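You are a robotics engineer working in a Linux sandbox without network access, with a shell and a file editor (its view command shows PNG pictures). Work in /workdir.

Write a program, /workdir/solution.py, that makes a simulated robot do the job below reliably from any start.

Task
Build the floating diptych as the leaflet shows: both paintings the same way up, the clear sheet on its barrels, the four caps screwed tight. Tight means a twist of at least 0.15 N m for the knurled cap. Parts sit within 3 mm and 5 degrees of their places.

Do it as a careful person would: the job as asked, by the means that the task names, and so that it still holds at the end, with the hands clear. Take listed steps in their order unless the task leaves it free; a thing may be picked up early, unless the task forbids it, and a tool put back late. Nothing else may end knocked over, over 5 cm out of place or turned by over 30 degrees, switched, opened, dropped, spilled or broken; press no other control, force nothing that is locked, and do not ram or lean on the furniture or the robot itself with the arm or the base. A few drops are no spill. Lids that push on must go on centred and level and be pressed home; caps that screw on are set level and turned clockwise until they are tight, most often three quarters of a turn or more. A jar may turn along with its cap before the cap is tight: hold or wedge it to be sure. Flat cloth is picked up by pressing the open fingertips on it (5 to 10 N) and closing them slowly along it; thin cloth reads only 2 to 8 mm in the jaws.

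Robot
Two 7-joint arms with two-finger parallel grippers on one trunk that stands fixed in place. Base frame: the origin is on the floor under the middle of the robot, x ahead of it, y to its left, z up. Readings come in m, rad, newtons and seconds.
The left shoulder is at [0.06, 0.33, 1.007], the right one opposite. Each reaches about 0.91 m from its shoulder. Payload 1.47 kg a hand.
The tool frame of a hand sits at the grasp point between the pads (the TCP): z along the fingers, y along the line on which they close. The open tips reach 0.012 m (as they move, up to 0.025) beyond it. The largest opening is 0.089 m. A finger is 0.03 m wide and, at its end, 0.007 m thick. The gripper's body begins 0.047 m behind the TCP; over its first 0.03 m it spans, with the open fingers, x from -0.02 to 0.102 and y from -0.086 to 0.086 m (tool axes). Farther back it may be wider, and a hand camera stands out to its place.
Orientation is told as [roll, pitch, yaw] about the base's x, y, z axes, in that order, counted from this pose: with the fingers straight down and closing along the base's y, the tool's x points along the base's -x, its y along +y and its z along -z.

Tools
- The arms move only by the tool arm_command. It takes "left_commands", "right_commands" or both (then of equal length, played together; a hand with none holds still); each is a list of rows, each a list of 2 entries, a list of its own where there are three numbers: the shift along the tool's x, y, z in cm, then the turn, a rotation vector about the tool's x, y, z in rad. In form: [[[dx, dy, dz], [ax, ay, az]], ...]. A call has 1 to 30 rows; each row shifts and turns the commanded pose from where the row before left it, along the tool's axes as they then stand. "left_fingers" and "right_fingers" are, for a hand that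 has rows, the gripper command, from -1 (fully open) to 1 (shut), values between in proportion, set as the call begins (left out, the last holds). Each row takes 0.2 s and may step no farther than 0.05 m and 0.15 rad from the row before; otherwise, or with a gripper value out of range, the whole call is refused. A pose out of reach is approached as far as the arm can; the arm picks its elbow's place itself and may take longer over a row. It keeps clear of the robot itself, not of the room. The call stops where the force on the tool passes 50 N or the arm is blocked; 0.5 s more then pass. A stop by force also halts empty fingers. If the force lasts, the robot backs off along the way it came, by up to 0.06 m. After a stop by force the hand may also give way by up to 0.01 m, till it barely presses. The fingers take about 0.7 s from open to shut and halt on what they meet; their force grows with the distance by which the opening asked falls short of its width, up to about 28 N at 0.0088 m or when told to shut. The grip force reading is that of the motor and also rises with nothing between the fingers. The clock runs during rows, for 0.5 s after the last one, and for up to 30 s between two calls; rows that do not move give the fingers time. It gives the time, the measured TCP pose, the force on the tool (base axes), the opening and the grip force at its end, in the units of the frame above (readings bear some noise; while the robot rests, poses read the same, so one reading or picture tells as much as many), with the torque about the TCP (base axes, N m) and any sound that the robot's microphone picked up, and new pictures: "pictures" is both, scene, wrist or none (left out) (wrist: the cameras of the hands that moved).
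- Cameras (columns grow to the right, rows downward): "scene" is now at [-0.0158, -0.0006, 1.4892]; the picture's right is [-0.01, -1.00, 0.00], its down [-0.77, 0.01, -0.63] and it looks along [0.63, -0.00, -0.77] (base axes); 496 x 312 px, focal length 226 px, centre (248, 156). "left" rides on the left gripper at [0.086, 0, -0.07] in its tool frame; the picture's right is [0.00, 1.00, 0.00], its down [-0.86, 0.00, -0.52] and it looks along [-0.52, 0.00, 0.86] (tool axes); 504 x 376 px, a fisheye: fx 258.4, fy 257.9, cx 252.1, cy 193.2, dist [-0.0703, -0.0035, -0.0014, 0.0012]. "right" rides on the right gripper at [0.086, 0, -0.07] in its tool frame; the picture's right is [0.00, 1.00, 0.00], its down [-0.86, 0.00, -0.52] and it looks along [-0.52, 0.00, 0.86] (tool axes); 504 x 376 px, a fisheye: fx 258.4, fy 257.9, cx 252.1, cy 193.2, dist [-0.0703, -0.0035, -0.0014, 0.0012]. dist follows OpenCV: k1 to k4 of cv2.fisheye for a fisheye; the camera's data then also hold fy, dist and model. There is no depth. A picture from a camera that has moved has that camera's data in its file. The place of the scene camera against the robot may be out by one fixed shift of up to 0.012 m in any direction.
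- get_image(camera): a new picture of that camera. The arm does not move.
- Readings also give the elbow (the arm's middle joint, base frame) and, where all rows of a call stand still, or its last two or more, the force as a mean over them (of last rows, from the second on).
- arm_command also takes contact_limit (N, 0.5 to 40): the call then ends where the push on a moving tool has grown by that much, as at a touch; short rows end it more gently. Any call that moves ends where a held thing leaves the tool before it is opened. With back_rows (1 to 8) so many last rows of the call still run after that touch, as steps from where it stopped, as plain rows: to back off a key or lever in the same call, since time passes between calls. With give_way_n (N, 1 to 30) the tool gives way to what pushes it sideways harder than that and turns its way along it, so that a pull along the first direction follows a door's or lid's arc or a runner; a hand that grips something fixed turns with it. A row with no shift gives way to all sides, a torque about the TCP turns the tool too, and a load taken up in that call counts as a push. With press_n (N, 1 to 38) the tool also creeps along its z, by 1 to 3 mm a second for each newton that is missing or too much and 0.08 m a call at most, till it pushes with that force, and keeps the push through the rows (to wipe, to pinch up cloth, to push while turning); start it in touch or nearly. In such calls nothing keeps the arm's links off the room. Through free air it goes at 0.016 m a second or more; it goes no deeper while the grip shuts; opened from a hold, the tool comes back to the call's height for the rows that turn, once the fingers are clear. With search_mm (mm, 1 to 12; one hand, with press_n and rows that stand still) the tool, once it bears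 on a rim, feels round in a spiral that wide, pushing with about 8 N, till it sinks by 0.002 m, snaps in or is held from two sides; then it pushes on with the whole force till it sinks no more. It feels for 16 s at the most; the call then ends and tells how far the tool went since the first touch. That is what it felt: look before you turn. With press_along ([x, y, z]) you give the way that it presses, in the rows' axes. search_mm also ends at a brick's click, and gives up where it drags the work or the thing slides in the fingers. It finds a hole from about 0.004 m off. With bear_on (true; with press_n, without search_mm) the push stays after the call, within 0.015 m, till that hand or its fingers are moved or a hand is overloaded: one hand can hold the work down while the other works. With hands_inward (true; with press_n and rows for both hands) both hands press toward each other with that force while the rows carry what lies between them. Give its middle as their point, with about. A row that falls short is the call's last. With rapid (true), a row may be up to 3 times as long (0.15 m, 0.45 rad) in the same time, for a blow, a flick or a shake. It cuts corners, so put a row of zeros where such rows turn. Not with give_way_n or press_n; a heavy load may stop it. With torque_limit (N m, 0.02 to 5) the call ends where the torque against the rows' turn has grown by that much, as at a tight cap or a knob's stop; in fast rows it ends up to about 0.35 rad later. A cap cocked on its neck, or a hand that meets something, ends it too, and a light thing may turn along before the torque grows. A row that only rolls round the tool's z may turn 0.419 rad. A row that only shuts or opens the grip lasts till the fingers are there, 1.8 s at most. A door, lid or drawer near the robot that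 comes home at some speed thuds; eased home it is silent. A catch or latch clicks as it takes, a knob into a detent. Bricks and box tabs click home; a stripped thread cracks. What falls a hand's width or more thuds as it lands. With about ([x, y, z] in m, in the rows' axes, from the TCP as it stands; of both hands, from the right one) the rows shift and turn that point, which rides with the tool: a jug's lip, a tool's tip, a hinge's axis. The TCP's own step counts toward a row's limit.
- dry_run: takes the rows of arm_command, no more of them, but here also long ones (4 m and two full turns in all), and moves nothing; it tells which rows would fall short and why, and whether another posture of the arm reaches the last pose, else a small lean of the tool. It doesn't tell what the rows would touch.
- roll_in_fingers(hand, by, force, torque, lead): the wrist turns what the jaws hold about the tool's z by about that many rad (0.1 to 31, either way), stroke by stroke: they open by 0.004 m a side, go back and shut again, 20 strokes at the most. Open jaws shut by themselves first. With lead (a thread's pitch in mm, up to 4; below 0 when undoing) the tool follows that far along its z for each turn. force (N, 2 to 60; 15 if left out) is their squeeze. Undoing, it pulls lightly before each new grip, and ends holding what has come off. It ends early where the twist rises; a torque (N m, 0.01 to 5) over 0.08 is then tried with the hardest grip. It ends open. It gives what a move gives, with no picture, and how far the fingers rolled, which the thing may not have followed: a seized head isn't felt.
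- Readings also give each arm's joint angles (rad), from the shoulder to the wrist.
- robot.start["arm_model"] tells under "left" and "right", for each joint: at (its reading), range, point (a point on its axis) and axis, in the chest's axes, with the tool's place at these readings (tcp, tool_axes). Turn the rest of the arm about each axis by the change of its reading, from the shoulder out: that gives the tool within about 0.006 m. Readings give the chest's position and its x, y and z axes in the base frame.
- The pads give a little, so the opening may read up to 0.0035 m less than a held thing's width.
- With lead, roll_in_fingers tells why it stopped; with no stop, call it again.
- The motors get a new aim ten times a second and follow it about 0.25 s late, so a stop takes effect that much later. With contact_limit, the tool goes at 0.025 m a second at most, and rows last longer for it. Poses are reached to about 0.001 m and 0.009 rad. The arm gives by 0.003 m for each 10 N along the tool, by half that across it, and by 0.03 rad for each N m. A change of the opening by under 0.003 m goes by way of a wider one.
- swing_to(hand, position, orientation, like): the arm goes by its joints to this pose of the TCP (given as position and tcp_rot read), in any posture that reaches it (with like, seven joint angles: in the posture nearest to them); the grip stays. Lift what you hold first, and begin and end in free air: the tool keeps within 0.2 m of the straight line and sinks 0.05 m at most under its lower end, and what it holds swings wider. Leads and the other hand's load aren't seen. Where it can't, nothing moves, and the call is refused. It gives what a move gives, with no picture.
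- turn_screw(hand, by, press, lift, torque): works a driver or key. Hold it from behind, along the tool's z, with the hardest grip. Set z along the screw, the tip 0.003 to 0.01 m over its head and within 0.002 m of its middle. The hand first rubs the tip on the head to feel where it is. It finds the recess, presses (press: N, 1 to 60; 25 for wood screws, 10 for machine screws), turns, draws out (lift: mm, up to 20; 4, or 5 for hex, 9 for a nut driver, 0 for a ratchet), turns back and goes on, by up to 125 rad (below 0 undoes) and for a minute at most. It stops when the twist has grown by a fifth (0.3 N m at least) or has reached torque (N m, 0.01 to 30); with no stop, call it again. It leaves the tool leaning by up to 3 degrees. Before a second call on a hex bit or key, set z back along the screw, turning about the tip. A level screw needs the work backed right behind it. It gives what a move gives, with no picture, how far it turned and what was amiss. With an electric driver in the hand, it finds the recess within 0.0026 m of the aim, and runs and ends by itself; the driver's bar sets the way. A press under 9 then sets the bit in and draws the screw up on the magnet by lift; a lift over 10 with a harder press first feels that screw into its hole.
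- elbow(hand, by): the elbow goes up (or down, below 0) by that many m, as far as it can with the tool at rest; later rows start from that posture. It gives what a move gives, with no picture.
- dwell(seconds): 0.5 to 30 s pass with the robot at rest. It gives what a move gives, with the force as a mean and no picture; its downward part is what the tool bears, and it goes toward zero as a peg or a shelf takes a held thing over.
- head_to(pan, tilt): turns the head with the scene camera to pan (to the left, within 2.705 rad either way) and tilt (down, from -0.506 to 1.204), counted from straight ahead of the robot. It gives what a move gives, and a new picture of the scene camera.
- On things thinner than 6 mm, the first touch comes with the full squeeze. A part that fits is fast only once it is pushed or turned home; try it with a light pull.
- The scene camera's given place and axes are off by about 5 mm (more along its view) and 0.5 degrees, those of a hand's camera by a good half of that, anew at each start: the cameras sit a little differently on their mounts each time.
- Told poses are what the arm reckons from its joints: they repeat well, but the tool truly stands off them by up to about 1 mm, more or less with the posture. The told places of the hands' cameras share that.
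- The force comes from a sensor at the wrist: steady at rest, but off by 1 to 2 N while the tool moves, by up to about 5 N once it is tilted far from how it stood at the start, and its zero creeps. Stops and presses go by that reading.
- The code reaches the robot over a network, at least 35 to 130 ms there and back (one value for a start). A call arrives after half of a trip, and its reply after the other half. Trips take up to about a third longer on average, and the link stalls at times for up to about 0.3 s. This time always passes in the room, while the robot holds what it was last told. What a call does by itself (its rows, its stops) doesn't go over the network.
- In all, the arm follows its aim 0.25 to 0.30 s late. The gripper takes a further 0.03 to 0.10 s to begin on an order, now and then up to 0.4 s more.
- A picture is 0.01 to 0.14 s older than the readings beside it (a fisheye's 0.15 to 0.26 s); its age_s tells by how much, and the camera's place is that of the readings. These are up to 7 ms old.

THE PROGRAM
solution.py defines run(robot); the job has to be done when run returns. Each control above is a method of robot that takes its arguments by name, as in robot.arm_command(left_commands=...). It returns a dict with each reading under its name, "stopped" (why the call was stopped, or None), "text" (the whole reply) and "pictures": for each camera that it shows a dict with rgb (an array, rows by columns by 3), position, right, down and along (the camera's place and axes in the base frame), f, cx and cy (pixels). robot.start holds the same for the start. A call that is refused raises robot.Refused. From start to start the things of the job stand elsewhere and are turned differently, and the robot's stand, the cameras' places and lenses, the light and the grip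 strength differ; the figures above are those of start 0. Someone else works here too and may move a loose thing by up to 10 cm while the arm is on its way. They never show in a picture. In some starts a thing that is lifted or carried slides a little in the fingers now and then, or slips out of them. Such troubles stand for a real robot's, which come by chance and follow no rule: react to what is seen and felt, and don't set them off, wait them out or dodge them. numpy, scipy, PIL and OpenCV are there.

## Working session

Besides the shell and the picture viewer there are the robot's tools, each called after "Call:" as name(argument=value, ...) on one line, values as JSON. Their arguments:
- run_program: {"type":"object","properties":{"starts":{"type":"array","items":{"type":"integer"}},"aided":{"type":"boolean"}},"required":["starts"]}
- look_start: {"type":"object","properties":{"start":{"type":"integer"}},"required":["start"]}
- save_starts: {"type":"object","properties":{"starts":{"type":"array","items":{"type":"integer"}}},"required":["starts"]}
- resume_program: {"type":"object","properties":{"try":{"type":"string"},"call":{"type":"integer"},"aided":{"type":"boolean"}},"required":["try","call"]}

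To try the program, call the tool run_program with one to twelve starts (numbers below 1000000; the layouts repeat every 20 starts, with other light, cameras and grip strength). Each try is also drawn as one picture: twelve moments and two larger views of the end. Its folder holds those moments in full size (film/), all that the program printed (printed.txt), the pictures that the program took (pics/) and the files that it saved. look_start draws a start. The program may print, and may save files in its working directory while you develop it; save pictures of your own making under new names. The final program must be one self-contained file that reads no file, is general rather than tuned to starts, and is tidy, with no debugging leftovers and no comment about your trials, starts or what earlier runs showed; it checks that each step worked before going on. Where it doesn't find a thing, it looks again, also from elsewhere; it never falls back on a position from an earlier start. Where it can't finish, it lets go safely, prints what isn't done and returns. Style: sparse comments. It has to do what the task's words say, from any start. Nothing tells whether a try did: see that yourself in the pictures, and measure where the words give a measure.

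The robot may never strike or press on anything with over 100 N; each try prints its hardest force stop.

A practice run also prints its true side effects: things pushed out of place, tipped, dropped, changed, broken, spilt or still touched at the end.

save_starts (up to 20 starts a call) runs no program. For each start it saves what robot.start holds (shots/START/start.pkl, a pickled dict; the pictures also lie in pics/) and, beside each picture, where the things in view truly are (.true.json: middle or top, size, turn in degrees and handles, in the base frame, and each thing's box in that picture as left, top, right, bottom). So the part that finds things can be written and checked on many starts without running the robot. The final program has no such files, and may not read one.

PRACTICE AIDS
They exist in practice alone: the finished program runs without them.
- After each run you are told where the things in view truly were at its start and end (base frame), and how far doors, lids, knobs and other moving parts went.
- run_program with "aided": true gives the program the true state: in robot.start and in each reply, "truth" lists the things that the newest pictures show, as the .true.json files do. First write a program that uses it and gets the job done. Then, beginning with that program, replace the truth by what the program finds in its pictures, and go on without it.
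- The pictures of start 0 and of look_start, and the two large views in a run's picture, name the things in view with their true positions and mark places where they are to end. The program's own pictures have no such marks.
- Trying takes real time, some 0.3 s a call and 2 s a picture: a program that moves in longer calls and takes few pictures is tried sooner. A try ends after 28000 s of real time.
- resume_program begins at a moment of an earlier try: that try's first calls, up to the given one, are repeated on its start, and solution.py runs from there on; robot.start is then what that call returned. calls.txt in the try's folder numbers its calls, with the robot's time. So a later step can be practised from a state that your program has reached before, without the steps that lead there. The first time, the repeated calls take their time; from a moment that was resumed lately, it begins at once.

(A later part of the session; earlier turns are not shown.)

```bash
cd /workdir && cat src/50_arm.py; sed -n 1,300p src/60_job.py
```

```text
# ---------------------------------------------------------------- the arms

WRIST_LENGTH, WRIST_OFFSET, ARM_SPAN = 0.247, 0.076, 0.636
TWIST_LIMIT = 2.7
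ROW_SHIFT, ROW_TURN, ROWS = 0.045, 0.14, 30
TOUCHED, SLIPPED, TWISTED = "as much as was asked", "left the tool", "torque asked"


def divide(start, goal, shift, between=None):
    """Poses no more than a row apart, on the straight way or else from between(share)."""
    between = between or functools.partial(start.toward, goal)
    count = max(1, math.ceil(max(norm(goal.p - start.p) / shift, start.angle_to(goal) / ROW_TURN)))
    while True:
        poses = [between(k / count) for k in range(1, count)] + [goal]
        if all(a.angle_to(b) < ROW_TURN * 1.05 for a, b in zip([start] + poses, poses)):
            return poses
        count += 1 + count // 8


def rows(poses):
    steps = [a.inverse() @ b for a, b in zip(poses, poses[1:])]
    return [[(step.p * 100).tolist(), rotvec(step.R).tolist()] for step in steps]


def play(paths, opening=None, rest=0, **options):
    """Moves the arms along their paths together; gives why they stopped short, if they did."""
    length = max(map(len, paths.values())) + rest
    paths = {arm: [arm.pose, *path] for arm, path in paths.items()}
    paths = {arm: (path + path[-1:] * length)[:length + 1] for arm, path in paths.items()}
    for first in range(0, length, ROWS):
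        orders = {arm.side + "_commands": rows(path[first:first + ROWS + 1]) for arm, path in paths.items()}
        if opening is not None:
            orders.update({arm.side + "_fingers": 1 - 2 * opening / FULL_OPENING for arm in paths})
        reply = next(iter(paths)).robot.arm_command(**orders, **options)
        for arm in paths:
            arm.read(reply)
        log.move(paths, first, options, reply)
        if reply["stopped"]:
            return reply["stopped"]
    return None


def move(goals, shift=ROW_SHIFT, **options):
    """Straight moves of one hand or of both in step."""
    count = max(len(divide(arm.pose, goal, shift)) for arm, goal in goals.items())
    shares = np.arange(1, count + 1) / count
    return play({arm: [arm.pose.toward(goal, share) for share in shares] for arm, goal in goals.items()}, **options)


def lower(goals, top, force=4.0):
    """Takes the hands to top above their goals, then down until they touch; gives where each ends from its goal."""
    heights = [top, *np.linspace(top, 0, math.ceil(top / 0.004) + 1)]
    stopped = play({arm: [goal.moved(EZ * z) for z in heights] for arm, goal in goals.items()}, contact_limit=force)
    if stopped and TOUCHED not in stopped:
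        raise Mishap(stopped)
    return np.array([arm.pose.p - goal.p for arm, goal in goals.items()])


def feel_for_hole(goals, rim, through, force=4.0, probes=30):
    """Lowers a load that may be held up at rim over its goal, until it gets below through.

    After each miss the hands aim where the hole is then likeliest to be.
    """
    steps = np.arange(-16, 17) * 0.00025
    places = np.stack(np.broadcast_arrays(steps[:, None], steps, 0.0), -1)
    chance = (1 + (norm(places) / 0.0018) ** 2) ** -2.5
    for _ in range(probes):
        aim = places[np.unravel_index(gaussian_filter(chance, 2).argmax(), chance.shape)] - EZ * 0.003
        landed = aim + lower({arm: goal.moved(aim) for arm, goal in goals.items()}, rim + 0.006, force)
        log("probe", aim[:2] * 1000, landed * 1000)
        if landed[:, 2].max() < through:
            return True
        chance *= 1 - 0.9 * np.exp(-(norm(places - landed.mean(0) * [1, 1, 0]) / 0.0009) ** 4)
    return False


class Arm:
    def __init__(self, robot, side, scene):
        self.robot, self.side, self.scene = robot, side, scene
        self.sign = 1 if side == "left" else -1
        self.shoulder = np.add(robot.start["chest position"], robot.start["arm_model"][side]["point"][1])
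        self.home = Pose(self.shoulder + [0.24, self.sign * 0.2, 0.02], tool_axes(0.0))
        self.mount = np.zeros(6)
        self.load = np.zeros((0, 3))
        self.read(robot.start)

    def read(self, reply):
        axes = Rotation.from_euler("xyz", reply[self.side + "_tcp_rot"]).as_matrix() @ tool_axes(PI)
        self.pose = Pose(np.array(reply[self.side + "_position"], float), axes)
        self.width = reply[self.side + "_width"]
        self.swivel = reply[self.side + "_joint angles"][2]
        self.force = np.array(reply[self.side + "_force"], float)

    @property
    def stride(self):
        return 0.028 if len(self.load) else ROW_SHIFT

    def look(self):
        reply = self.robot.get_image(camera=self.side)
        log.picture(self, reply)
        return View(reply["pictures"][self.side], self.mount, self.pose, self.width)

    def move(self, goal, **options):
        return move({self: goal}, **options)

    def set_fingers(self, opening):
        return play({self: []}, opening, rest=4)

    def swing_home(self):
        """Brings the arm into the posture that all later moves keep: elbow up, camera outward."""
        like = [-self.sign * self.azimuth(self.home), -0.3, 0, 2.1, 0, 1.3, 0]
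        orientation = Rotation.from_matrix(self.home.R @ tool_axes(PI).T).as_euler("xyz").tolist()
        reply = self.robot.swing_to(hand=self.side, position=self.home.p.tolist(), orientation=orientation, like=like)
        self.read(reply)

    def go_home(self):
        if not self.is_at(self.home, 0.02):
            self.travel(self.home)
            if abs(self.swivel) > 0.3:
                self.swing_home()

    def azimuth(self, pose):
        return heading(pose.p - WRIST_LENGTH * pose.R[:, 2] - self.shoulder)

    def posture(self, pose):
        """The tool's lean from straight down, and its twist from facing away from the shoulder."""
        lean = turn_between(-EZ, pose.R[:, 2])
        return lean, wrap(heading(rot(-lean) @ pose.R[:, 0]) - self.azimuth(pose))

    def posed(self, p, lean, twist):
        azimuth = self.azimuth(Pose(p, rot(lean) @ tool_axes(0.0)))
        return Pose(p, rot(lean) @ tool_axes(azimuth + twist))

    def wrist_joint(self, pose):
        outward = self.posed(pose.p, self.posture(pose)[0], 0.0).R[:, 0]
        return pose.p - WRIST_LENGTH * pose.R[:, 2] - WRIST_OFFSET * outward

    def reaches(self, pose, slack=0.0):
        wrist = pose.p - WRIST_LENGTH * pose.R[:, 2]
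        return (norm(self.wrist_joint(pose) - self.shoulder) < ARM_SPAN + slack
                and apart(wrist, self.shoulder) > 0.16 - 2 * slack
                and abs(self.posture(pose)[1]) < TWIST_LIMIT + 20 * slack)

    def leaning(self, pose, about):
        """The pose, turned about a point by the least lean that brings it within reach."""
        axis = np.cross(unit((pose.p - self.shoulder) * [1, 1, 0]), EZ)
        for angle in sorted(np.arange(-0.4, 0.9, 0.08), key=abs):
            leant = Pose(about + rot(axis * angle) @ (pose.p - about), rot(axis * angle) @ pose.R)
            if self.reaches(leant):
                return leant
        raise Mishap("a viewpoint is out of reach")

    def points(self, pose, *widths):
        joint = self.wrist_joint(pose) + 0.055 * np.r_[np.eye(3), -np.eye(3), unit(corners(1))]
        return np.r_[pose.at(np.r_[hand_points(*(round(w, 3) for w in widths or [self.width])), self.load]), joint]

    def load_hulls(self):
        return [self.pose.at(self.load)] if len(self.load) else []

    def raised(self, pose, *widths):
        """The pose straight above at which hand and load pass over everything but the leaflet."""
        points = self.points(pose, *widths)
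        needed = self.scene.carry_height(points) if len(self.load) else self.scene.cruise
        return pose.moved(EZ * max(0.0, (needed - points[:, 2]).max()))

    def arc(self, start, goal):
        (lean_a, twist_a), (lean_b, twist_b) = self.posture(start), self.posture(goal)
        return divide(start, goal, self.stride, lambda s: self.posed(
            start.p + s * (goal.p - start.p), lean_a + s * (lean_b - lean_a), twist_a + s * (twist_b - twist_a)))

    def route(self, goal, widths):
        """A way at cruising height to the goal, with detours if the leaflet or the shoulder is in between."""
        start, sink = self.raised(self.pose, *widths), EZ * (0.1 if len(self.load) else 0.0)

        def gap(pose):
            return self.scene.from_leaflet(self.points(pose, *widths)).min()

        needed = min(0.02, gap(start) - 0.002, gap(goal) - 0.002)
        aside = [np.zeros(3)] + [self.scene.leaflet.R @ way * length for length in (0.07, 0.15) for way in
                                 (-EX, self.sign * EY, unit(self.sign * EY - EX), EX)]
        for first, last in sorted(itertools.product(aside, aside), key=lambda pair: norm(np.array(pair)).sum()):
            stops = [self.pose, start, start.moved(first), goal.moved(last), goal]
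            path = [self.raised(pose.moved(-sink), *widths) if leg else pose
                    for leg, (a, b) in enumerate(zip(stops, stops[1:]))
                    if norm(a.p - b.p) + a.angle_to(b) > 1e-6 for pose in self.arc(a, b)]
            if all(self.reaches(pose, 0.01) and gap(pose) >= min(needed, gap(self.pose)) for pose in path):
                return path[:-1] + [goal]
        raise Mishap("there is no clear way for the hand")

    def travel(self, goal, opening=None):
        """Goes over the table to the goal, or to cruising height above it, and comes to rest."""
        widths = (self.width, opening or self.width)
        goal = self.raised(goal, *widths)
        path = self.route(goal, widths)
        shift = min(0.049, 1.2 * self.stride)
        path = [pose for a, b in zip([self.pose] + path, path) for pose in divide(a, b, shift)]
        stopped = play({self: path}, opening, rest=2)
        if not stopped and not self.is_at(goal, 0.003):
            stopped = self.move(goal, rest=3)
        if stopped or not self.is_at(goal, 0.01):
            raise Mishap(stopped or "the hand fell short")

    def is_at(self, pose, within):
        return norm(self.pose.p - pose.p) < within and self.pose.angle_to(pose) < 7 * within

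    def lower(self, goal, top, force=4.0):
        """Comes straight down on the goal from top above it; gives how far short it stopped."""
        if not self.is_at(goal.moved(EZ * top), 0.008):
            self.move(goal.moved(EZ * top), shift=0.02)
        return lower({self: goal}, top, force)[0, 2]

    def let_go(self, opening):
        self.set_fingers(opening)
        self.load = np.zeros((0, 3))
        self.move(self.raised(self.pose), rest=2)


# ---------------------------------------------------------------- the job

@dataclass
class Grip:
    """A way to take a part; tool is the tool's pose in the part's frame.

    An askew grip takes it across its corners, and serves only to move it into the open.
    """
    cost: float
    tool: Pose
    pitch: float
    width: float
    opening: float
    upends: bool
    askew: bool


@dataclass
class Plan:
    cost: float
    arm: Arm
    grip: Grip
    tool: Pose
    direct: bool


@dataclass
class Hold:
    """A part in a hand; offset is the part's pose in the tool's frame."""
    arm: Arm
    part: Part
    grip: Grip
    offset: Pose

    @property
    def pose(self):
        return self.arm.pose @ self.offset

    @property
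    def axes(self):
        """Along the pads, across them and up."""
        across = self.arm.pose.R[:, 1]
        along = unit(np.cross(across, EZ))
        return np.stack([along, across, np.cross(along, across)], 1)

    def is_empty(self):
        return self.arm.width < self.grip.width - 0.0026

    def is_firm(self):
        return not self.is_empty() and (self.grip.askew or self.arm.width < self.grip.width + 0.0026)

    def set_pose(self, pose):
        self.offset = self.arm.pose.inverse() @ pose
        self.arm.load = self.offset.at(corners(self.part.kind.half))

    def tool_for(self, pose):
        return pose @ self.offset.inverse()


def crowding(gap, wanted=0.012):
    return 60 * max(0.0, wanted - gap) + 4 * (gap < 0.003)


@functools.lru_cache(maxsize=None)
def grips(kind, leans):
    """The ways to take a part, cheapest first.

    To upend a part, the camera's side is lowered and the fingers keep off the end that becomes its foot.
    """
    on_its_side, found = kind in (LYING, WHEEL), []
    square = 6 if on_its_side else 1 if kind.round and not leans else 12
    for sector, pitch, lift, shift in itertools.product(
            range(0, 24, 12 if kind is PAINTING else 1), (0.0, 0.15, -0.15, 0.3, -0.3, 0.45, 0.6, 0.75),
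            (0.0, 0.003, 0.006, 0.009), (0.0, 0.008, -0.008, 0.011, -0.011)):
        axes, askew = tool_axes(sector * PI / 12, pitch), sector % square > 0
        upends = kind in UPENDED and pitch <= 0 and not shift and not askew and (kind.round or sector % 12 == 0)
        if upends:
            along = kind.half[0] - 0.0165 - 0.006 * pitch
            cost = 3 * abs(pitch + 0.15) + 2 * (kind is WHEEL and sector > 0)
        else:
            along = np.clip(-0.025 * pitch, -0.007, 0.007) + shift
            cost = 2.5 * pitch ** 2 + 10000 * shift ** 2 + 3 * (kind in UPENDED) + 1.5 * askew
        height = kind.tip_height + lift - kind.half[2] + 0.015 * abs(math.sin(pitch)) + along * math.sin(pitch)
        if height < (-0.001 if on_its_side else kind.half[2] - 0.004) and (upends or abs(along) < 0.0115):
            span = 2 * kind.extent(np.eye(3), axes[:, 1])
            width = 2 * kind.half[:2].min() if askew else span
            tool = Pose(EZ * height - axes @ [along, 0, fingertip(span)], axes)
            found += [Grip(cost + 120 * lift + extra, tool, pitch, width, span + slack, upends, askew)
                      for slack, extra in ((0.017, 0.0), (0.008, 1.0))]
    return sorted(found, key=lambda grip: grip.cost)


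class Job:
    def __init__(self, robot):
        self.robot = robot
        self.scene = Scene()
        self.arms = self.left, self.right = Arm(robot, "left", self.scene), Arm(robot, "right", self.scene)
        self.hold = None
        self.lost = None
        self.sheet_grip = None
        self.surveys = 0
        self.random = np.random.default_rng(0)

    def attempt(self, what, tries, step, *arguments):
        for _ in range(tries):
            try:
                log("==", what)
                return step(*arguments)
            except (Mishap, self.robot.Refused) as mishap:
                log("MISHAP", what, mishap)
                print(f"Trouble with {what}: {mishap}.")
                self.free_hands()
        raise Stuck(f"{what} failed {tries} times")

    def use(self, arm):
        """Takes the other hand out of the way, and sets this arm's elbow right if it has wandered."""
        (self.left if arm is self.right else self.right).go_home()
        if abs(arm.swivel) > 0.7 and not self.hold:
            arm.go_home()
        return arm

    def free_hands(self):
        """Sets down what a hand still holds, and lifts the hands."""
        if self.sheet_grip:
            self.return_sheet()
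        hold = self.hold
        if hold and not hold.is_empty():
            try:
                self.put_aside()
            except (Mishap, self.robot.Refused):
                hold.arm.move(hold.arm.pose.moved(-EZ * 0.09), contact_limit=4)
        if self.hold:
            hold.part.pose = hold.pose
            self.hold, self.lost = None, (hold.arm, hold.part)
            hold.arm.let_go(hold.grip.opening)
        for arm in self.arms:
            arm.load = np.zeros((0, 3))
            if self.scene.board is not None and norm(arm.raised(arm.pose).p - arm.pose.p) > 0.002:
                arm.move(arm.raised(arm.pose))

    # -------- getting bearings

    def overview(self):
        """Finds the large things roughly with the head camera."""
        scene = self.scene
        for pan, tilt in ((0.0, 0.9), (0.25, 0.8), (-0.25, 1.0), (0.0, 0.7)):
            view = View(self.robot.head_to(pan=pan, tilt=tilt)["pictures"]["scene"])
            middle = np.array([0.55, 0.0, TABLE_GUESS + 2 * (BOARD[2] + PLAQUE[2])])
            plaque = search(view, empty_plaque_outline, middle, (0.3, 0.45), 0.004, yaws(0, 6, 0.08), least=0.5)
            if not plaque:
                continue
            scene.plaque = fit([view], empty_plaque_outline, plaque[0][1], level_spread(0.01, 1e-5, 0.1), (3, 2)).pose
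            base = scene.plaque.p - EZ * 2 * PLAQUE[2]
            board = search(view, board_outline, base, 0.15, 0.005, yaws(0, 10, 0.02), least=0.3)
            leaflet = search(view, functools.partial(leaflet_outline, share=0.3), base + [0.22, 0, -2 * BOARD[2]],
                             (0.17, 0.3), 0.005, yaws(0, 9, 0.05), least=0.45)
            sheets = search(view.without([scene.plaque.at(corners(PLAQUE + 0.01))]), sheet_outline, base + EZ * 0.047,
                            (0.15, 0.45), 0.004, yaws(0, 5, 0.08), count=3, least=0.08)
            log("overview", plaque[0][0], [s for s, _ in board], [s for s, _ in leaflet], [(round(s, 2), p.p) for s, p in sheets])
            if board and leaflet and sheets:
                scene.board = board[0][1]
                spread = level_spread(0.01, 1e-5, 0.05)
                scene.leaflet = fit([view], leaflet_outline, leaflet[0][1], spread, (4, 3, 2)).pose
                return [scene.plaque.inverse() @ pose for _, pose in sheets]
        raise Stuck("the plaque, the board, the leaflet or the sheet is not to be seen")

    def view_of(self, arm, target, facing, height, pitch=0.0, opening=FULL_OPENING):
        """A picture with the target in its middle and the fingertips about height over it."""
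        axes = tool_axes(facing, pitch)
        pose = arm.leaning(Pose(target + axes @ [0.5 * height - 0.02, 0, -height], axes), target)
        for _ in range(15):
            if self.scene.from_leaflet(arm.points(pose, opening or arm.width)).min() > 0.03:
                break
            pose = pose.moved(-self.scene.leaflet.R[:, 0] * 0.015)
        self.use(arm).travel(pose, opening)
        return arm.look()

    def sight_plaque(self, view):
        """Finds the empty plaque with a hand camera; a small shift is the head camera's error, and common to all."""
        scene = self.scene
        turns = yaws(scene.plaque.yaw, 10, 0.04)
        found = search(view, empty_plaque_outline, scene.plaque.p, 0.13, 0.002, turns, least=0.3)
        if not found:
            self.overview()
            raise Mishap("the plaque is not where it was seen")
        shift = found[0][1].p - scene.plaque.p
        scene.plaque = found[0][1]
        if norm(shift) < 0.035:
            scene.board, scene.leaflet = scene.board.moved(shift), scene.leaflet.moved(shift)

    def calibrate(self, arm):
        """Feels the plaque's height, then fits its pose and the camera's mount to pictures from several sides."""
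        scene, views = self.scene, []
        outward = heading(scene.plaque.p - arm.shoulder)
        for twist, height, aside in ((0, 0.2, 0), (-1.9, 0.11, 0), (0, 0.075, -0.05), (1.9, 0.11, 0), (0, 0.075, 0.05)):
            views.append(self.view_of(arm, scene.plaque.at(EY * aside * arm.sign), outward - arm.sign * twist, height))
            if len(views) == 1:
                self.sight_plaque(views[0])
        rough = fit(views, plaque_skyline, scene.plaque, level_spread(0.01, 0.02, 0.05), (12, 8, 4, 2),
                    mount=arm.mount, blur=1e-3)
        if not rough.good(0.6, 200):
            raise Mishap("the pictures of the plaque disagree")
        spot = Pose(rough.pose.at([0, arm.sign * STUDS[0][1], fingertip(0.016) - 0.016]), tool_axes(rough.pose.yaw))
        arm.travel(spot, 0.016)
        above = arm.lower(spot, 0.032, force=3) - 0.016
        arm.move(arm.raised(arm.pose))
        if abs(above) > 0.013:
            raise Mishap("the plaque was not felt where it was seen")
        found = fit(views, plaque_skyline, rough.pose.moved(EZ * above), [0.01, 0.01, 1e-4, 0.001, 0.001, 0.05],
                    (10, 4, 2, 2), mount=rough.mount, blur=1e-3)
        if not found.good(0.7, 200):
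            raise Mishap("the plaque's felt height doesn't agree with its pictures")
        log("calibrate", arm.side, rough.pose.p, found.pose.p, rotvec(found.pose.R) * 1000, round(found.share, 2), found.mount * 1000)
        rise = EZ * (found.pose.p[2] - scene.plaque.p[2])
        scene.board, scene.leaflet = scene.board.moved(rise), scene.leaflet.moved(rise)
        arm.mount, scene.plaque = found.mount, found.pose.levelled()

    def find_sheet(self, guesses):
        scene = self.scene
        for guess in guesses:
            arm = self.left if scene.plaque.local(guess.p)[1] > -0.1 else self.right
            for _ in range(2):
                view = self.view_of(arm, guess.p, guess.yaw, 0.115)
                if apart(guess.p, scene.plaque.p) > 0.2:
                    view = view.without([scene.plaque.at(corners(PLAQUE + 0.003) - EZ * PLAQUE[2])])
                for _, pose in search(view, sheet_outline, guess.p, 0.13, 0.002, yaws(guess.yaw, 10, 0.04), least=0.25):
                    found = fit([view], sheet_outline, pose, level_spread(0.005, 0.003, 0.05), (5, 3, 2))
                    log("sheet", found.pose.p, round(found.pose.yaw, 3), round(found.share, 2), found.count)
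                    if found.good(0.65, 50) and apart(pose.p, guess.p) < 0.03:
                        scene.sheet, scene.stand = found.pose, scene.stand or found.pose
                        return
                    guess = pose
        raise Mishap("the clear sheet is not to be seen")

    def survey(self):
        """Looks over the table for loose parts; later rounds look from other sides and farther."""
        scene, later = self.scene, self.surveys > 0
        self.surveys += 1
        spots = [(self.right, -0.06, 0.03), (self.right, -0.08, -0.19), (self.right, -0.07, -0.43),
                 (self.right, 0.14, -0.45), (self.right, 0.12, -0.27)]
        if self.surveys % 3 == 0:
            spots += [(self.left, 0.04, 0.13), (self.left, -0.08, 0.33)]
        views = []
        for arm, x, y in spots:
            spot = scene.board.at([x, y, 0]) + later * self.random.normal(0, 0.025, 3) * [1, 1, 0]
            facing = scene.board.yaw + arm.sign * (PI / 2 if self.surveys % 2 else 0.5)
            views.append((spot, self.view_of(arm, spot, facing, 0.22, -0.25)))
        if not later:
            pictures = [view for _, view in views]
            board = fit(pictures, board_outline, scene.board, level_spread(0.02, 1e-5, 0.03), (16, 8, 4, 2))
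            leaflet = fit(pictures, leaflet_outline, scene.leaflet, level_spread(0.01, 1e-5, 0.04), (12, 6, 3, 2))
            log("board", board.pose.p, round(board.pose.yaw, 3), round(board.share, 2), "leaflet", leaflet.pose.p, round(leaflet.pose.yaw, 3), round(leaflet.share, 2), leaflet.pose.p - scene.leaflet.p)
            scene.board = board.pose if board.good(0.4) else scene.board
            scene.leaflet = leaflet.pose if leaflet.good(0.4) else scene.leaflet
        scene.sightings = []
        for spot, view in views:
            scene.spot(view, spot, 0.22)
        if later:
            scene.spot(views[0][1], scene.plaque.p, PLAQUE[:2], on_plaque=True)
        log("survey", [(p.name[0] + kind_name(p.kind), p.pose.p, round(p.score, 2)) for p in scene.loose], len(scene.sightings))

    def get_bearings(self):
        for arm in self.arms:
            arm.swing_home()
        sheets = self.overview()
        self.attempt("calibrating the left camera", 4, self.calibrate, self.left)
        self.attempt("finding the sheet", 2, self.find_sheet, [self.scene.plaque @ pose for pose in sheets])
        self.attempt("calibrating the right camera", 4, self.calibrate, self.right)

    def refind_plaque(self, arm):
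        scene = self.scene
        for twist, height in ((0.0, 0.16), (-1.2, 0.2), (1.2, 0.24)):
            view = self.view_of(arm, scene.plaque.p, heading(scene.plaque.p - arm.shoulder) + twist * arm.sign, height,
                                opening=None if self.hold else FULL_OPENING)
            if scene.track_plaque(view, arm.load_hulls(), anywhere=True) is not None:
                return
        raise Mishap("the plaque is not to be seen")

    # -------- picking up

    def seat_tool(self, hold, seat):
        """The best tool pose that puts the held part on its seat, with its cost."""
        arm, kind, options = hold.arm, hold.part.kind, []
        for yaw in np.arange(24) * PI / 12 if kind.round else [0.0]:
            tool = hold.tool_for(self.scene.plaque @ seat @ Pose.flat([0, 0, 0], yaw))
            if arm.reaches(tool) and arm.reaches(tool.moved(EZ * HOVER)):
                options.append((0.15 * arm.posture(tool)[1] ** 2, tool))
        least, best = math.inf, None
        for cost, tool in sorted(options, key=lambda option: option[0]):
            if cost < least:
                gap = self.scene.room(tool.at(hand_points(round(hold.grip.width + 0.008, 3))), but=hold.part)
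                cost += 100 * max(0.0, 0.003 - gap) + 10 * (gap < -0.003)
            if cost < least:
                least, best = cost, tool
        return least, best

    def plan_pick(self, part, seat, near=None):
        """The cheapest grip that is clear of everything, if there is one; near is a tool pose to keep close to."""
```

```bash
cd /workdir && sed -n 300,620p src/60_job.py
```

```text
        """The cheapest grip that is clear of everything, if there is one; near is a tool pose to keep close to."""
        scene, best, least, seat_costs = self.scene, None, 12.0, {}
        frame = Pose.flat(part.pose.p, heading(part.pose.R[:, 2])) if part.leans() else part.pose
        for grip, arm in itertools.product(grips(part.kind, part.leans()), (self.right, self.left)):
            if grip.cost >= least:
                break
            tool = frame @ grip.tool
            cost = grip.cost + 0.8 * (arm is self.left)
            cost += 0.3 * tool.angle_to(near) if near else self.random.uniform(0, 0.05)
            if cost >= least or apart(tool.p, arm.shoulder) > 0.9:
                continue
            cost += 0.03 * arm.posture(tool)[1] ** 2
            if cost >= least or not (arm.reaches(tool) and arm.reaches(tool.moved(EZ * CRUISE))):
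                continue
            points = arm.points(tool, grip.opening, grip.width)
            if scene.headroom(points) < 0.002:
                continue
            leaflet = scene.from_leaflet(np.r_[points, points + EZ * CRUISE]).min()
            cost += crowding(scene.room(points, but=part)) + crowding(leaflet, 0.03) + 10 * (leaflet < 0)
            direct = part.is_ready()
            if direct and cost < least:
                offset = tool.inverse() @ part.pose
                key = (arm, *np.round(np.r_[offset.p, offset.R[:, 2 if part.kind.round else 0]], 3))
                if key not in seat_costs:
                    seat_costs[key] = self.seat_tool(Hold(arm, part, grip, offset), seat)[0]
                direct = seat_costs[key] < 3
                cost += min(seat_costs[key], 3)
            if cost < least:
                best, least = Plan(cost, arm, grip, tool, direct), cost
        return best

    def look_for(self, arm, part):
        """Looks around the place where a part was last known, from other sides if it doesn't show."""
        scene, self.lost = self.scene, None
        scene.forget(part)
        spot = np.r_[part.pose.p[:2], scene.height(part.pose.p)]
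        known = list(scene.sightings)
        for twist in (0.0, -1.5, 1.5):
            view = self.view_of(arm, spot, heading(spot - arm.shoulder) + twist * arm.sign, 0.12)
            scene.track_plaque(view)
            if part.kind is PAINTING:
                found = scene.tumbled_painting(view, part, 0.09)
                seen = Part(PAINTING, found.pose, part.name)
                if found.good(PAINTING.least_share, 50) and read_painting(view, seen) and seen.name == part.name:
                    return scene.note(seen)
            for on_plaque in (False, True):
                scene.spot(view, spot, 0.15, on_plaque)
            likely = [new for new in scene.loose if new.name == part.name and new.score > 0.1]
            if any(all(apart(new.pose.p, old.pose.p) > 0.015 for old in known) for new in likely):
                return

    def slide_clear(self, part):
        """Slides a part that no grip gets at toward the open, with the shut fingertips resting on it."""
        scene, kind = self.scene, part.kind
        body = part.pose.at(np.array(list(itertools.product(np.linspace(-1, 1, 5), repeat=3))) * kind.half)

        def openness(way):
            room = sum(min(0.03, scene.room(body + share * way, but=part)) for share in (0.3, 0.6, 1))
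            return room - 0.1 * apart(part.pose.p + way, scene.board.at([0, -0.2, 0]))

        way = max((turn @ EX * 0.04 for turn in yaws(0, 8, PI / 8)), key=openness)
        top = part.pose.p + EZ * min(kind.extent(part.pose.R, EZ), kind.half[2] / math.cos(part.pose.tilt))
        arm = min(self.arms, key=lambda arm: apart(arm.shoulder, top))
        tools = [arm.leaning(arm.posed(top + EZ * fingertip(0), 0 * EZ, twist), top)
                 for twist in (0.0, 0.8, -0.8, 1.6, -1.6)]
        tool = max(tools, key=lambda tool: min(0.01, scene.room(arm.points(tool, 0.0), but=part)))
        self.use(arm).travel(tool.moved(EZ * 0.04), 0.0)
        self.lost = arm, part
        short = arm.lower(tool.moved(-EZ * 0.008), 0.04, force=3)
        log("slide", part.name, top, way, short)
        if 0.002 < short < 0.028:
            arm.move(arm.pose.moved(way), shift=0.003, press_n=3, press_along=(-EZ @ arm.pose.R).tolist())
        arm.let_go(0.0)

    def choose(self, name, seat):
        """The part to take next, and how; looks for more if there is none that a hand can get at."""
        scene = self.scene
        for _ in range(7):
            if self.lost:
                self.look_for(*self.lost)
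            parts = [part for part in scene.loose if part.name == name]
            options = [(part, plan) for part, plan in ((part, self.plan_pick(part, seat)) for part in parts) if plan]
            if options:
                return min(options, key=lambda o: o[1].cost + 3 * (not o[0].is_ready()) - 4 * min(o[0].rank(), 0.2))
            rough = [part for part in parts if part.score < 1]
            if rough:
                place = rough[0].pose.p
                arm = min(self.arms, key=lambda arm: apart(arm.shoulder, place))
                scene.examine(self.view_of(arm, place, heading(place - arm.shoulder), 0.08), rough[0])
            elif parts:
                self.slide_clear(parts[0])
            else:
                self.survey()
        raise Mishap(f"no {name} is to be seen that a hand can get at")

    def approach(self, name, seat):
        """Goes over a part and looks at it until the grip planned on it holds still."""
        scene = self.scene
        part, plan = self.choose(name, seat)
        for _ in range(8):
            log("plan", part.name, kind_name(part.kind), part.pose.p, plan.arm.side, round(plan.cost, 2), plan.direct, "lean/twist", plan.arm.posture(plan.tool), round(plan.grip.opening, 3))
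            before, arm = plan, self.use(plan.arm)
            arm.travel(arm.raised(plan.tool, plan.grip.width), plan.grip.opening)
            view = arm.look()
            measured = part.kind is PAINTING and part.score == 1
            seen = scene.examine(view, part) and part.name == name
            scene.spot(view, part.pose.p, 0.08 if seen else 0.13)
            if measured and part not in scene.sightings:
                self.lost = arm, part
            plan = self.plan_pick(part, seat, plan.tool) if seen else None
            if not plan:
                part, plan = self.choose(name, seat)
            elif plan.arm is arm and plan.grip.opening == before.grip.opening \
                    and apart(plan.tool.p, before.tool.p) < 0.015 and plan.tool.angle_to(before.tool) < 0.3:
                return part, plan
        raise Mishap(f"the {name} can't be made out")

    def pick(self, part, plan):
        arm, grip = plan.arm, plan.grip
        self.lost = arm, part
        if arm.lower(plan.tool, 0.026, force=5) > 0.003:
            self.scene.refute(part)
            raise Mishap("the fingers met something on the way down")
        arm.set_fingers(grip.width - LIGHT_SQUEEZE)
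        hold = Hold(arm, part, grip, plan.tool.inverse() @ part.pose)
        if not hold.is_firm():
            arm.let_go(grip.opening)
            self.scene.refute(part)
            raise Mishap(f"the fingers missed the {part.name}")
        hold.set_pose(hold.pose.moved(EZ * (plan.tool.p[2] - arm.pose.p[2])))
        hold.offset.p[1] = 0.0
        self.hold, self.lost = hold, None
        if part.is_ready():
            self.measure_grip(arm.look())
        if arm.move(arm.raised(arm.pose), shift=0.015) or not hold.is_firm():
            raise Mishap(f"the {part.name} slipped out")

    def measure_grip(self, view):
        """Sees where between the fingers the part stands, before it is lifted."""
        hold, kind = self.hold, self.hold.part.kind
        starts = [hold.pose.moved(hold.axes[:, 0] * shift) for shift in (0.0, -0.004, 0.004, -0.008, 0.008)]
        spreads = [[0.002, 0.0004, 1e-5, 1e-5, 1e-5, 1e-5]]
        if kind is PAINTING:
            spreads = [[0.002, 0.0004, 1e-5, 0.003, 0.003, 0.01], [0.002, 0.0004, 0.002, 0.02, 0.04, 0.01]]
        for spread in spreads:
            fits = [fit([view], kind.outline, start, spread, (4, 3, 2), hold.axes) for start in starts]
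            found = max(fits, key=Fit.support)
            log("grip rest", (found.pose.p - hold.pose.p) @ hold.axes * 1000, round(found.share, 2), found.count, hold.arm.width)
            if found.good(0.88):
                break
        if not found.good(0.75 if kind is PAINTING else 0.5, 9):
            raise Mishap(f"the {hold.part.name} can't be made out in the fingers")
        hold.set_pose(found.pose)

    def measure_slide(self, view):
        """Sees whether the part has slid down or turned in the fingers; gives by how much."""
        hold, kind = self.hold, self.hold.part.kind
        if not hold.is_firm():
            raise Mishap(f"the {hold.part.name} is no longer held as it was")
        before = hold.pose
        kept = fit([view], kind.outline, before, [0.0004, 0.0003, 0.0002, 0.002, 0.002, 0.005], (3, 2), hold.axes)
        spread = [0.002, 0.0004, 0.002, 0.005, 0.1, 0.01]
        if kind is CAP:
            spread = [0.0004, 0.0003, 0.002, 0.002, 0.01, 0.005]
        slid = max((fit([view], kind.outline, before.moved(-EZ * drop), spread, (5, 3, 2, 2), hold.axes)
                    for drop in (0.002, 0.005, 0.008)), key=Fit.support)
        log("grip air", (kept.pose.p - before.p) @ hold.axes * 1000, round(kept.share, 2), kept.count, "|", (slid.pose.p - before.p) @ hold.axes * 1000, rotvec(slid.pose.R @ before.R.T) @ hold.axes, round(slid.share, 2), slid.count)
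        if slid.good(0.55, 9) and slid.share > kept.share + 0.2:
            log("SLID")
            hold.set_pose(slid.pose)
        return max(norm(hold.pose.p - before.p), 0.03 * hold.pose.angle_to(before))

    def free_spot(self):
        """The tool pose that sets the held part down in the clear, where it is easy to take again."""
        scene, hold = self.scene, self.hold
        arm, part, kind, upend = hold.arm, hold.part, hold.part.kind, hold.grip.upends
        pitch = min(hold.grip.pitch + 1.4, 1.2) if upend else hold.grip.pitch
        twists = np.array([-1.6, -1.2, -2.0]) * arm.sign if upend else (0.0, 1.0, -1.0, 1.7, -1.7)
        options = []
        for x, y, twist in itertools.product(np.arange(-0.12, 0.3, 0.03), np.arange(-0.56, 0.15, 0.035), twists):
            spot = scene.board.at([x, y, 0])
            floors = {scene.height(spot + nudge) for nudge in corners(kind.half.max() + 0.02)}
            if len(floors) > 1 or max(floors) > scene.board.p[2] + 0.001:
                continue
            outward = heading(spot - arm.shoulder)
            pose = Pose(spot, tool_axes(outward + twist, pitch) @ hold.offset.R)
            pose = pose.levelled() if kind is PAINTING else pose
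            pose.p[2] = max(floors) + kind.extent(pose.R, EZ)
            askew = max(0.0, abs(wrap(pose.yaw - outward)) - 1.8) * (kind is PAINTING)
            cramped = max(0.0, (0.44 if upend else 0.38) - apart(spot, arm.shoulder)) + 0.3 * max(0.0, -0.06 - x)
            cost = 3 * apart(spot, scene.plaque.p) + 0.1 * abs(twist - twists[0]) + 2 * askew + 12 * cramped
            options.append((cost, pose))
        best, least = None, math.inf
        for cost, pose in sorted(options, key=lambda option: option[0]):
            tool = hold.tool_for(pose)
            if cost < least and arm.reaches(tool) and arm.reaches(tool.moved(EZ * CRUISE)):
                points = arm.points(tool, hold.grip.opening)
                gap = min(scene.room(pose.at(corners(kind.half)), but=part) - 0.02, scene.room(points, but=part))
                if gap > 0.005 and cost + crowding(gap, 0.025) < least and scene.headroom(points) > -0.003:
                    best, least = tool, cost + crowding(gap, 0.025)
        if best is None:
            raise Mishap("there is no free spot on the table")
        log("aside", part.name, (best @ hold.offset).p, upend, round(least, 2), arm.posture(best))
        return best

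    def put_aside(self):
        """Sets the held part down on a free spot, upended if it was taken for that."""
        hold, tool = self.hold, self.free_spot()
        arm, part = hold.arm, hold.part
        arm.travel(tool)
        for force in (3, 6):
            if arm.lower(tool.moved(-EZ * 0.008), 0.03, force) < 0.012:
                break
        pose, yaw = hold.pose, hold.pose.yaw
        if hold.grip.upends:
            part.kind, yaw = UPENDED[part.kind], heading(-pose.R[:, 2])
        part.pose = Pose.flat([*pose.p[:2], self.scene.height(pose.p) + part.kind.half[2]], yaw)
        self.hold = None
        arm.let_go(hold.grip.opening)

    # -------- building in

    def hover(self, seat):
        """Brings the held part over its seat and measures both from there; gives the tool pose that seats it."""
        hold, scene, kind, refound = self.hold, self.scene, self.hold.part.kind, False
        for _ in range(4):
            tool = self.seat_tool(hold, seat)[1]
            if tool is None:
                raise Mishap("the seat is out of reach with this grip")
            hold.arm.travel(tool.moved(EZ * HOVER))
            view = hold.arm.look()
            slid = self.measure_slide(view)
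            moved = scene.track_plaque(view, hold.arm.load_hulls())
            if moved is None and not refound:
                self.refind_plaque(hold.arm)
                refound = True
            elif max(moved or 0.0, slid) < 0.004:
                target = scene.plaque @ seat
                if kind.round:
                    target = Pose(target.p + self.sight_stud(view, target.p), hold.pose.levelled().R)
                return hold.tool_for(target)
        raise Mishap("the seat keeps shifting")

    def sight_stud(self, view, point):
        """How far the stud stands from this point, as the stud itself or the barrel around it shows."""
        scene = self.scene
        outline, height, trust = (barrel_rim, BARREL_H, 0.9) if scene.sheet_on else (stud_outline, STUD_HEIGHT, 0.6)
        guess = Pose.flat([*point[:2], scene.plaque.p[2] + height / 2])
        view = view.without(self.hold.arm.load_hulls())
        found = fit([view], outline, guess, level_spread(0.0015, 1e-5, 1e-5), (4, 3, 2))
        log("stud", (found.pose.p - guess.p) * 1000, round(found.share, 2), found.count)
        return (found.pose.p - guess.p) * trust * found.good(0.6, 14)

    def insert(self, seat):
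        """Lowers the held part into its pocket or onto its stud."""
        arm, part = self.hold.arm, self.hold.part
        tool = self.hover(seat)
        arm.set_fingers(part.kind.width - SQUEEZE)
        if part.kind is CAP:
            # Off centre, the cap tells how high it stands on the stud's tip.
            rim = arm.lower(tool.moved(tool.R[:, 1] * 0.0035 - EZ * 0.003), 0.018) - 0.003
            through = rim - 0.0018
            log("stud tip", rim * 1000)
        else:
            rim, through = (STUD_HEIGHT, STUD_HEIGHT - 0.006) if part.kind is BARREL else (2 * POCKET[2], 0.0018)
            arm.move(tool.moved(EZ * (rim + 0.005)), shift=0.02, contact_limit=4)
        if not feel_for_hole({arm: tool}, rim, through):
            arm.move(arm.raised(arm.pose))
            raise Mishap(f"the {part.name} won't go in")
        short = arm.pose.p[2] - tool.p[2]
        if part.kind is BARREL and short > 0.003:
            arm.move(arm.pose.moved(-EZ * short), shift=0.005, contact_limit=8, give_way_n=2)
        part.pose = self.scene.plaque @ seat
        self.hold = None
        arm.let_go(part.kind.width + 0.008)

    def is_seated(self, arm, kind, seat):
        """Looks from where the hand is and, in doubt, once more from another side."""
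        scene = self.scene
        spread = [0.003, 0.003, 0.001, 0.05, 0.05, 0.05] if kind is PAINTING else level_spread(0.003, 1e-5, 1e-5)
        for again in (False, True):
            point = scene.plaque.at(seat.p)
            sideways = heading(point - arm.shoulder) - arm.sign * 0.9
            view = self.view_of(arm, point, sideways, 0.08) if again else arm.look()
            if scene.track_plaque(view) is None and not again:
                self.refind_plaque(arm)
                continue
            place = scene.plaque @ seat
            found = fit([view], barrel_rim if kind is BARREL else kind.outline, place, spread, (5, 3, 2))
            log("seated?", kind.name, (found.pose.p - place.p) * 1000, rotvec(found.pose.R @ place.R.T) * 57.3, round(found.share, 2), found.count)
            if found.good(0.5, 12) and found.pose.angle_to(place) < 0.035 \
                    and apart(found.pose.p, place.p) < (0.0025 if kind is PAINTING else 0.004):
                return True
        return False

    def install(self, name, seat):
        for _ in range(6):
            part, plan = self.approach(name, seat)
            self.pick(part, plan)
            if plan.direct:
                break
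            self.put_aside()
        else:
            raise Mishap(f"the {name} can't be brought into a good grip")
        self.insert(seat)
        if not self.is_seated(plan.arm, part.kind, seat):
            self.lost = plan.arm, part
            raise Mishap(f"the {name} is not on its seat")
        self.scene.forget(part)
        self.scene.seats.append(Part(part.kind, seat, name))
```

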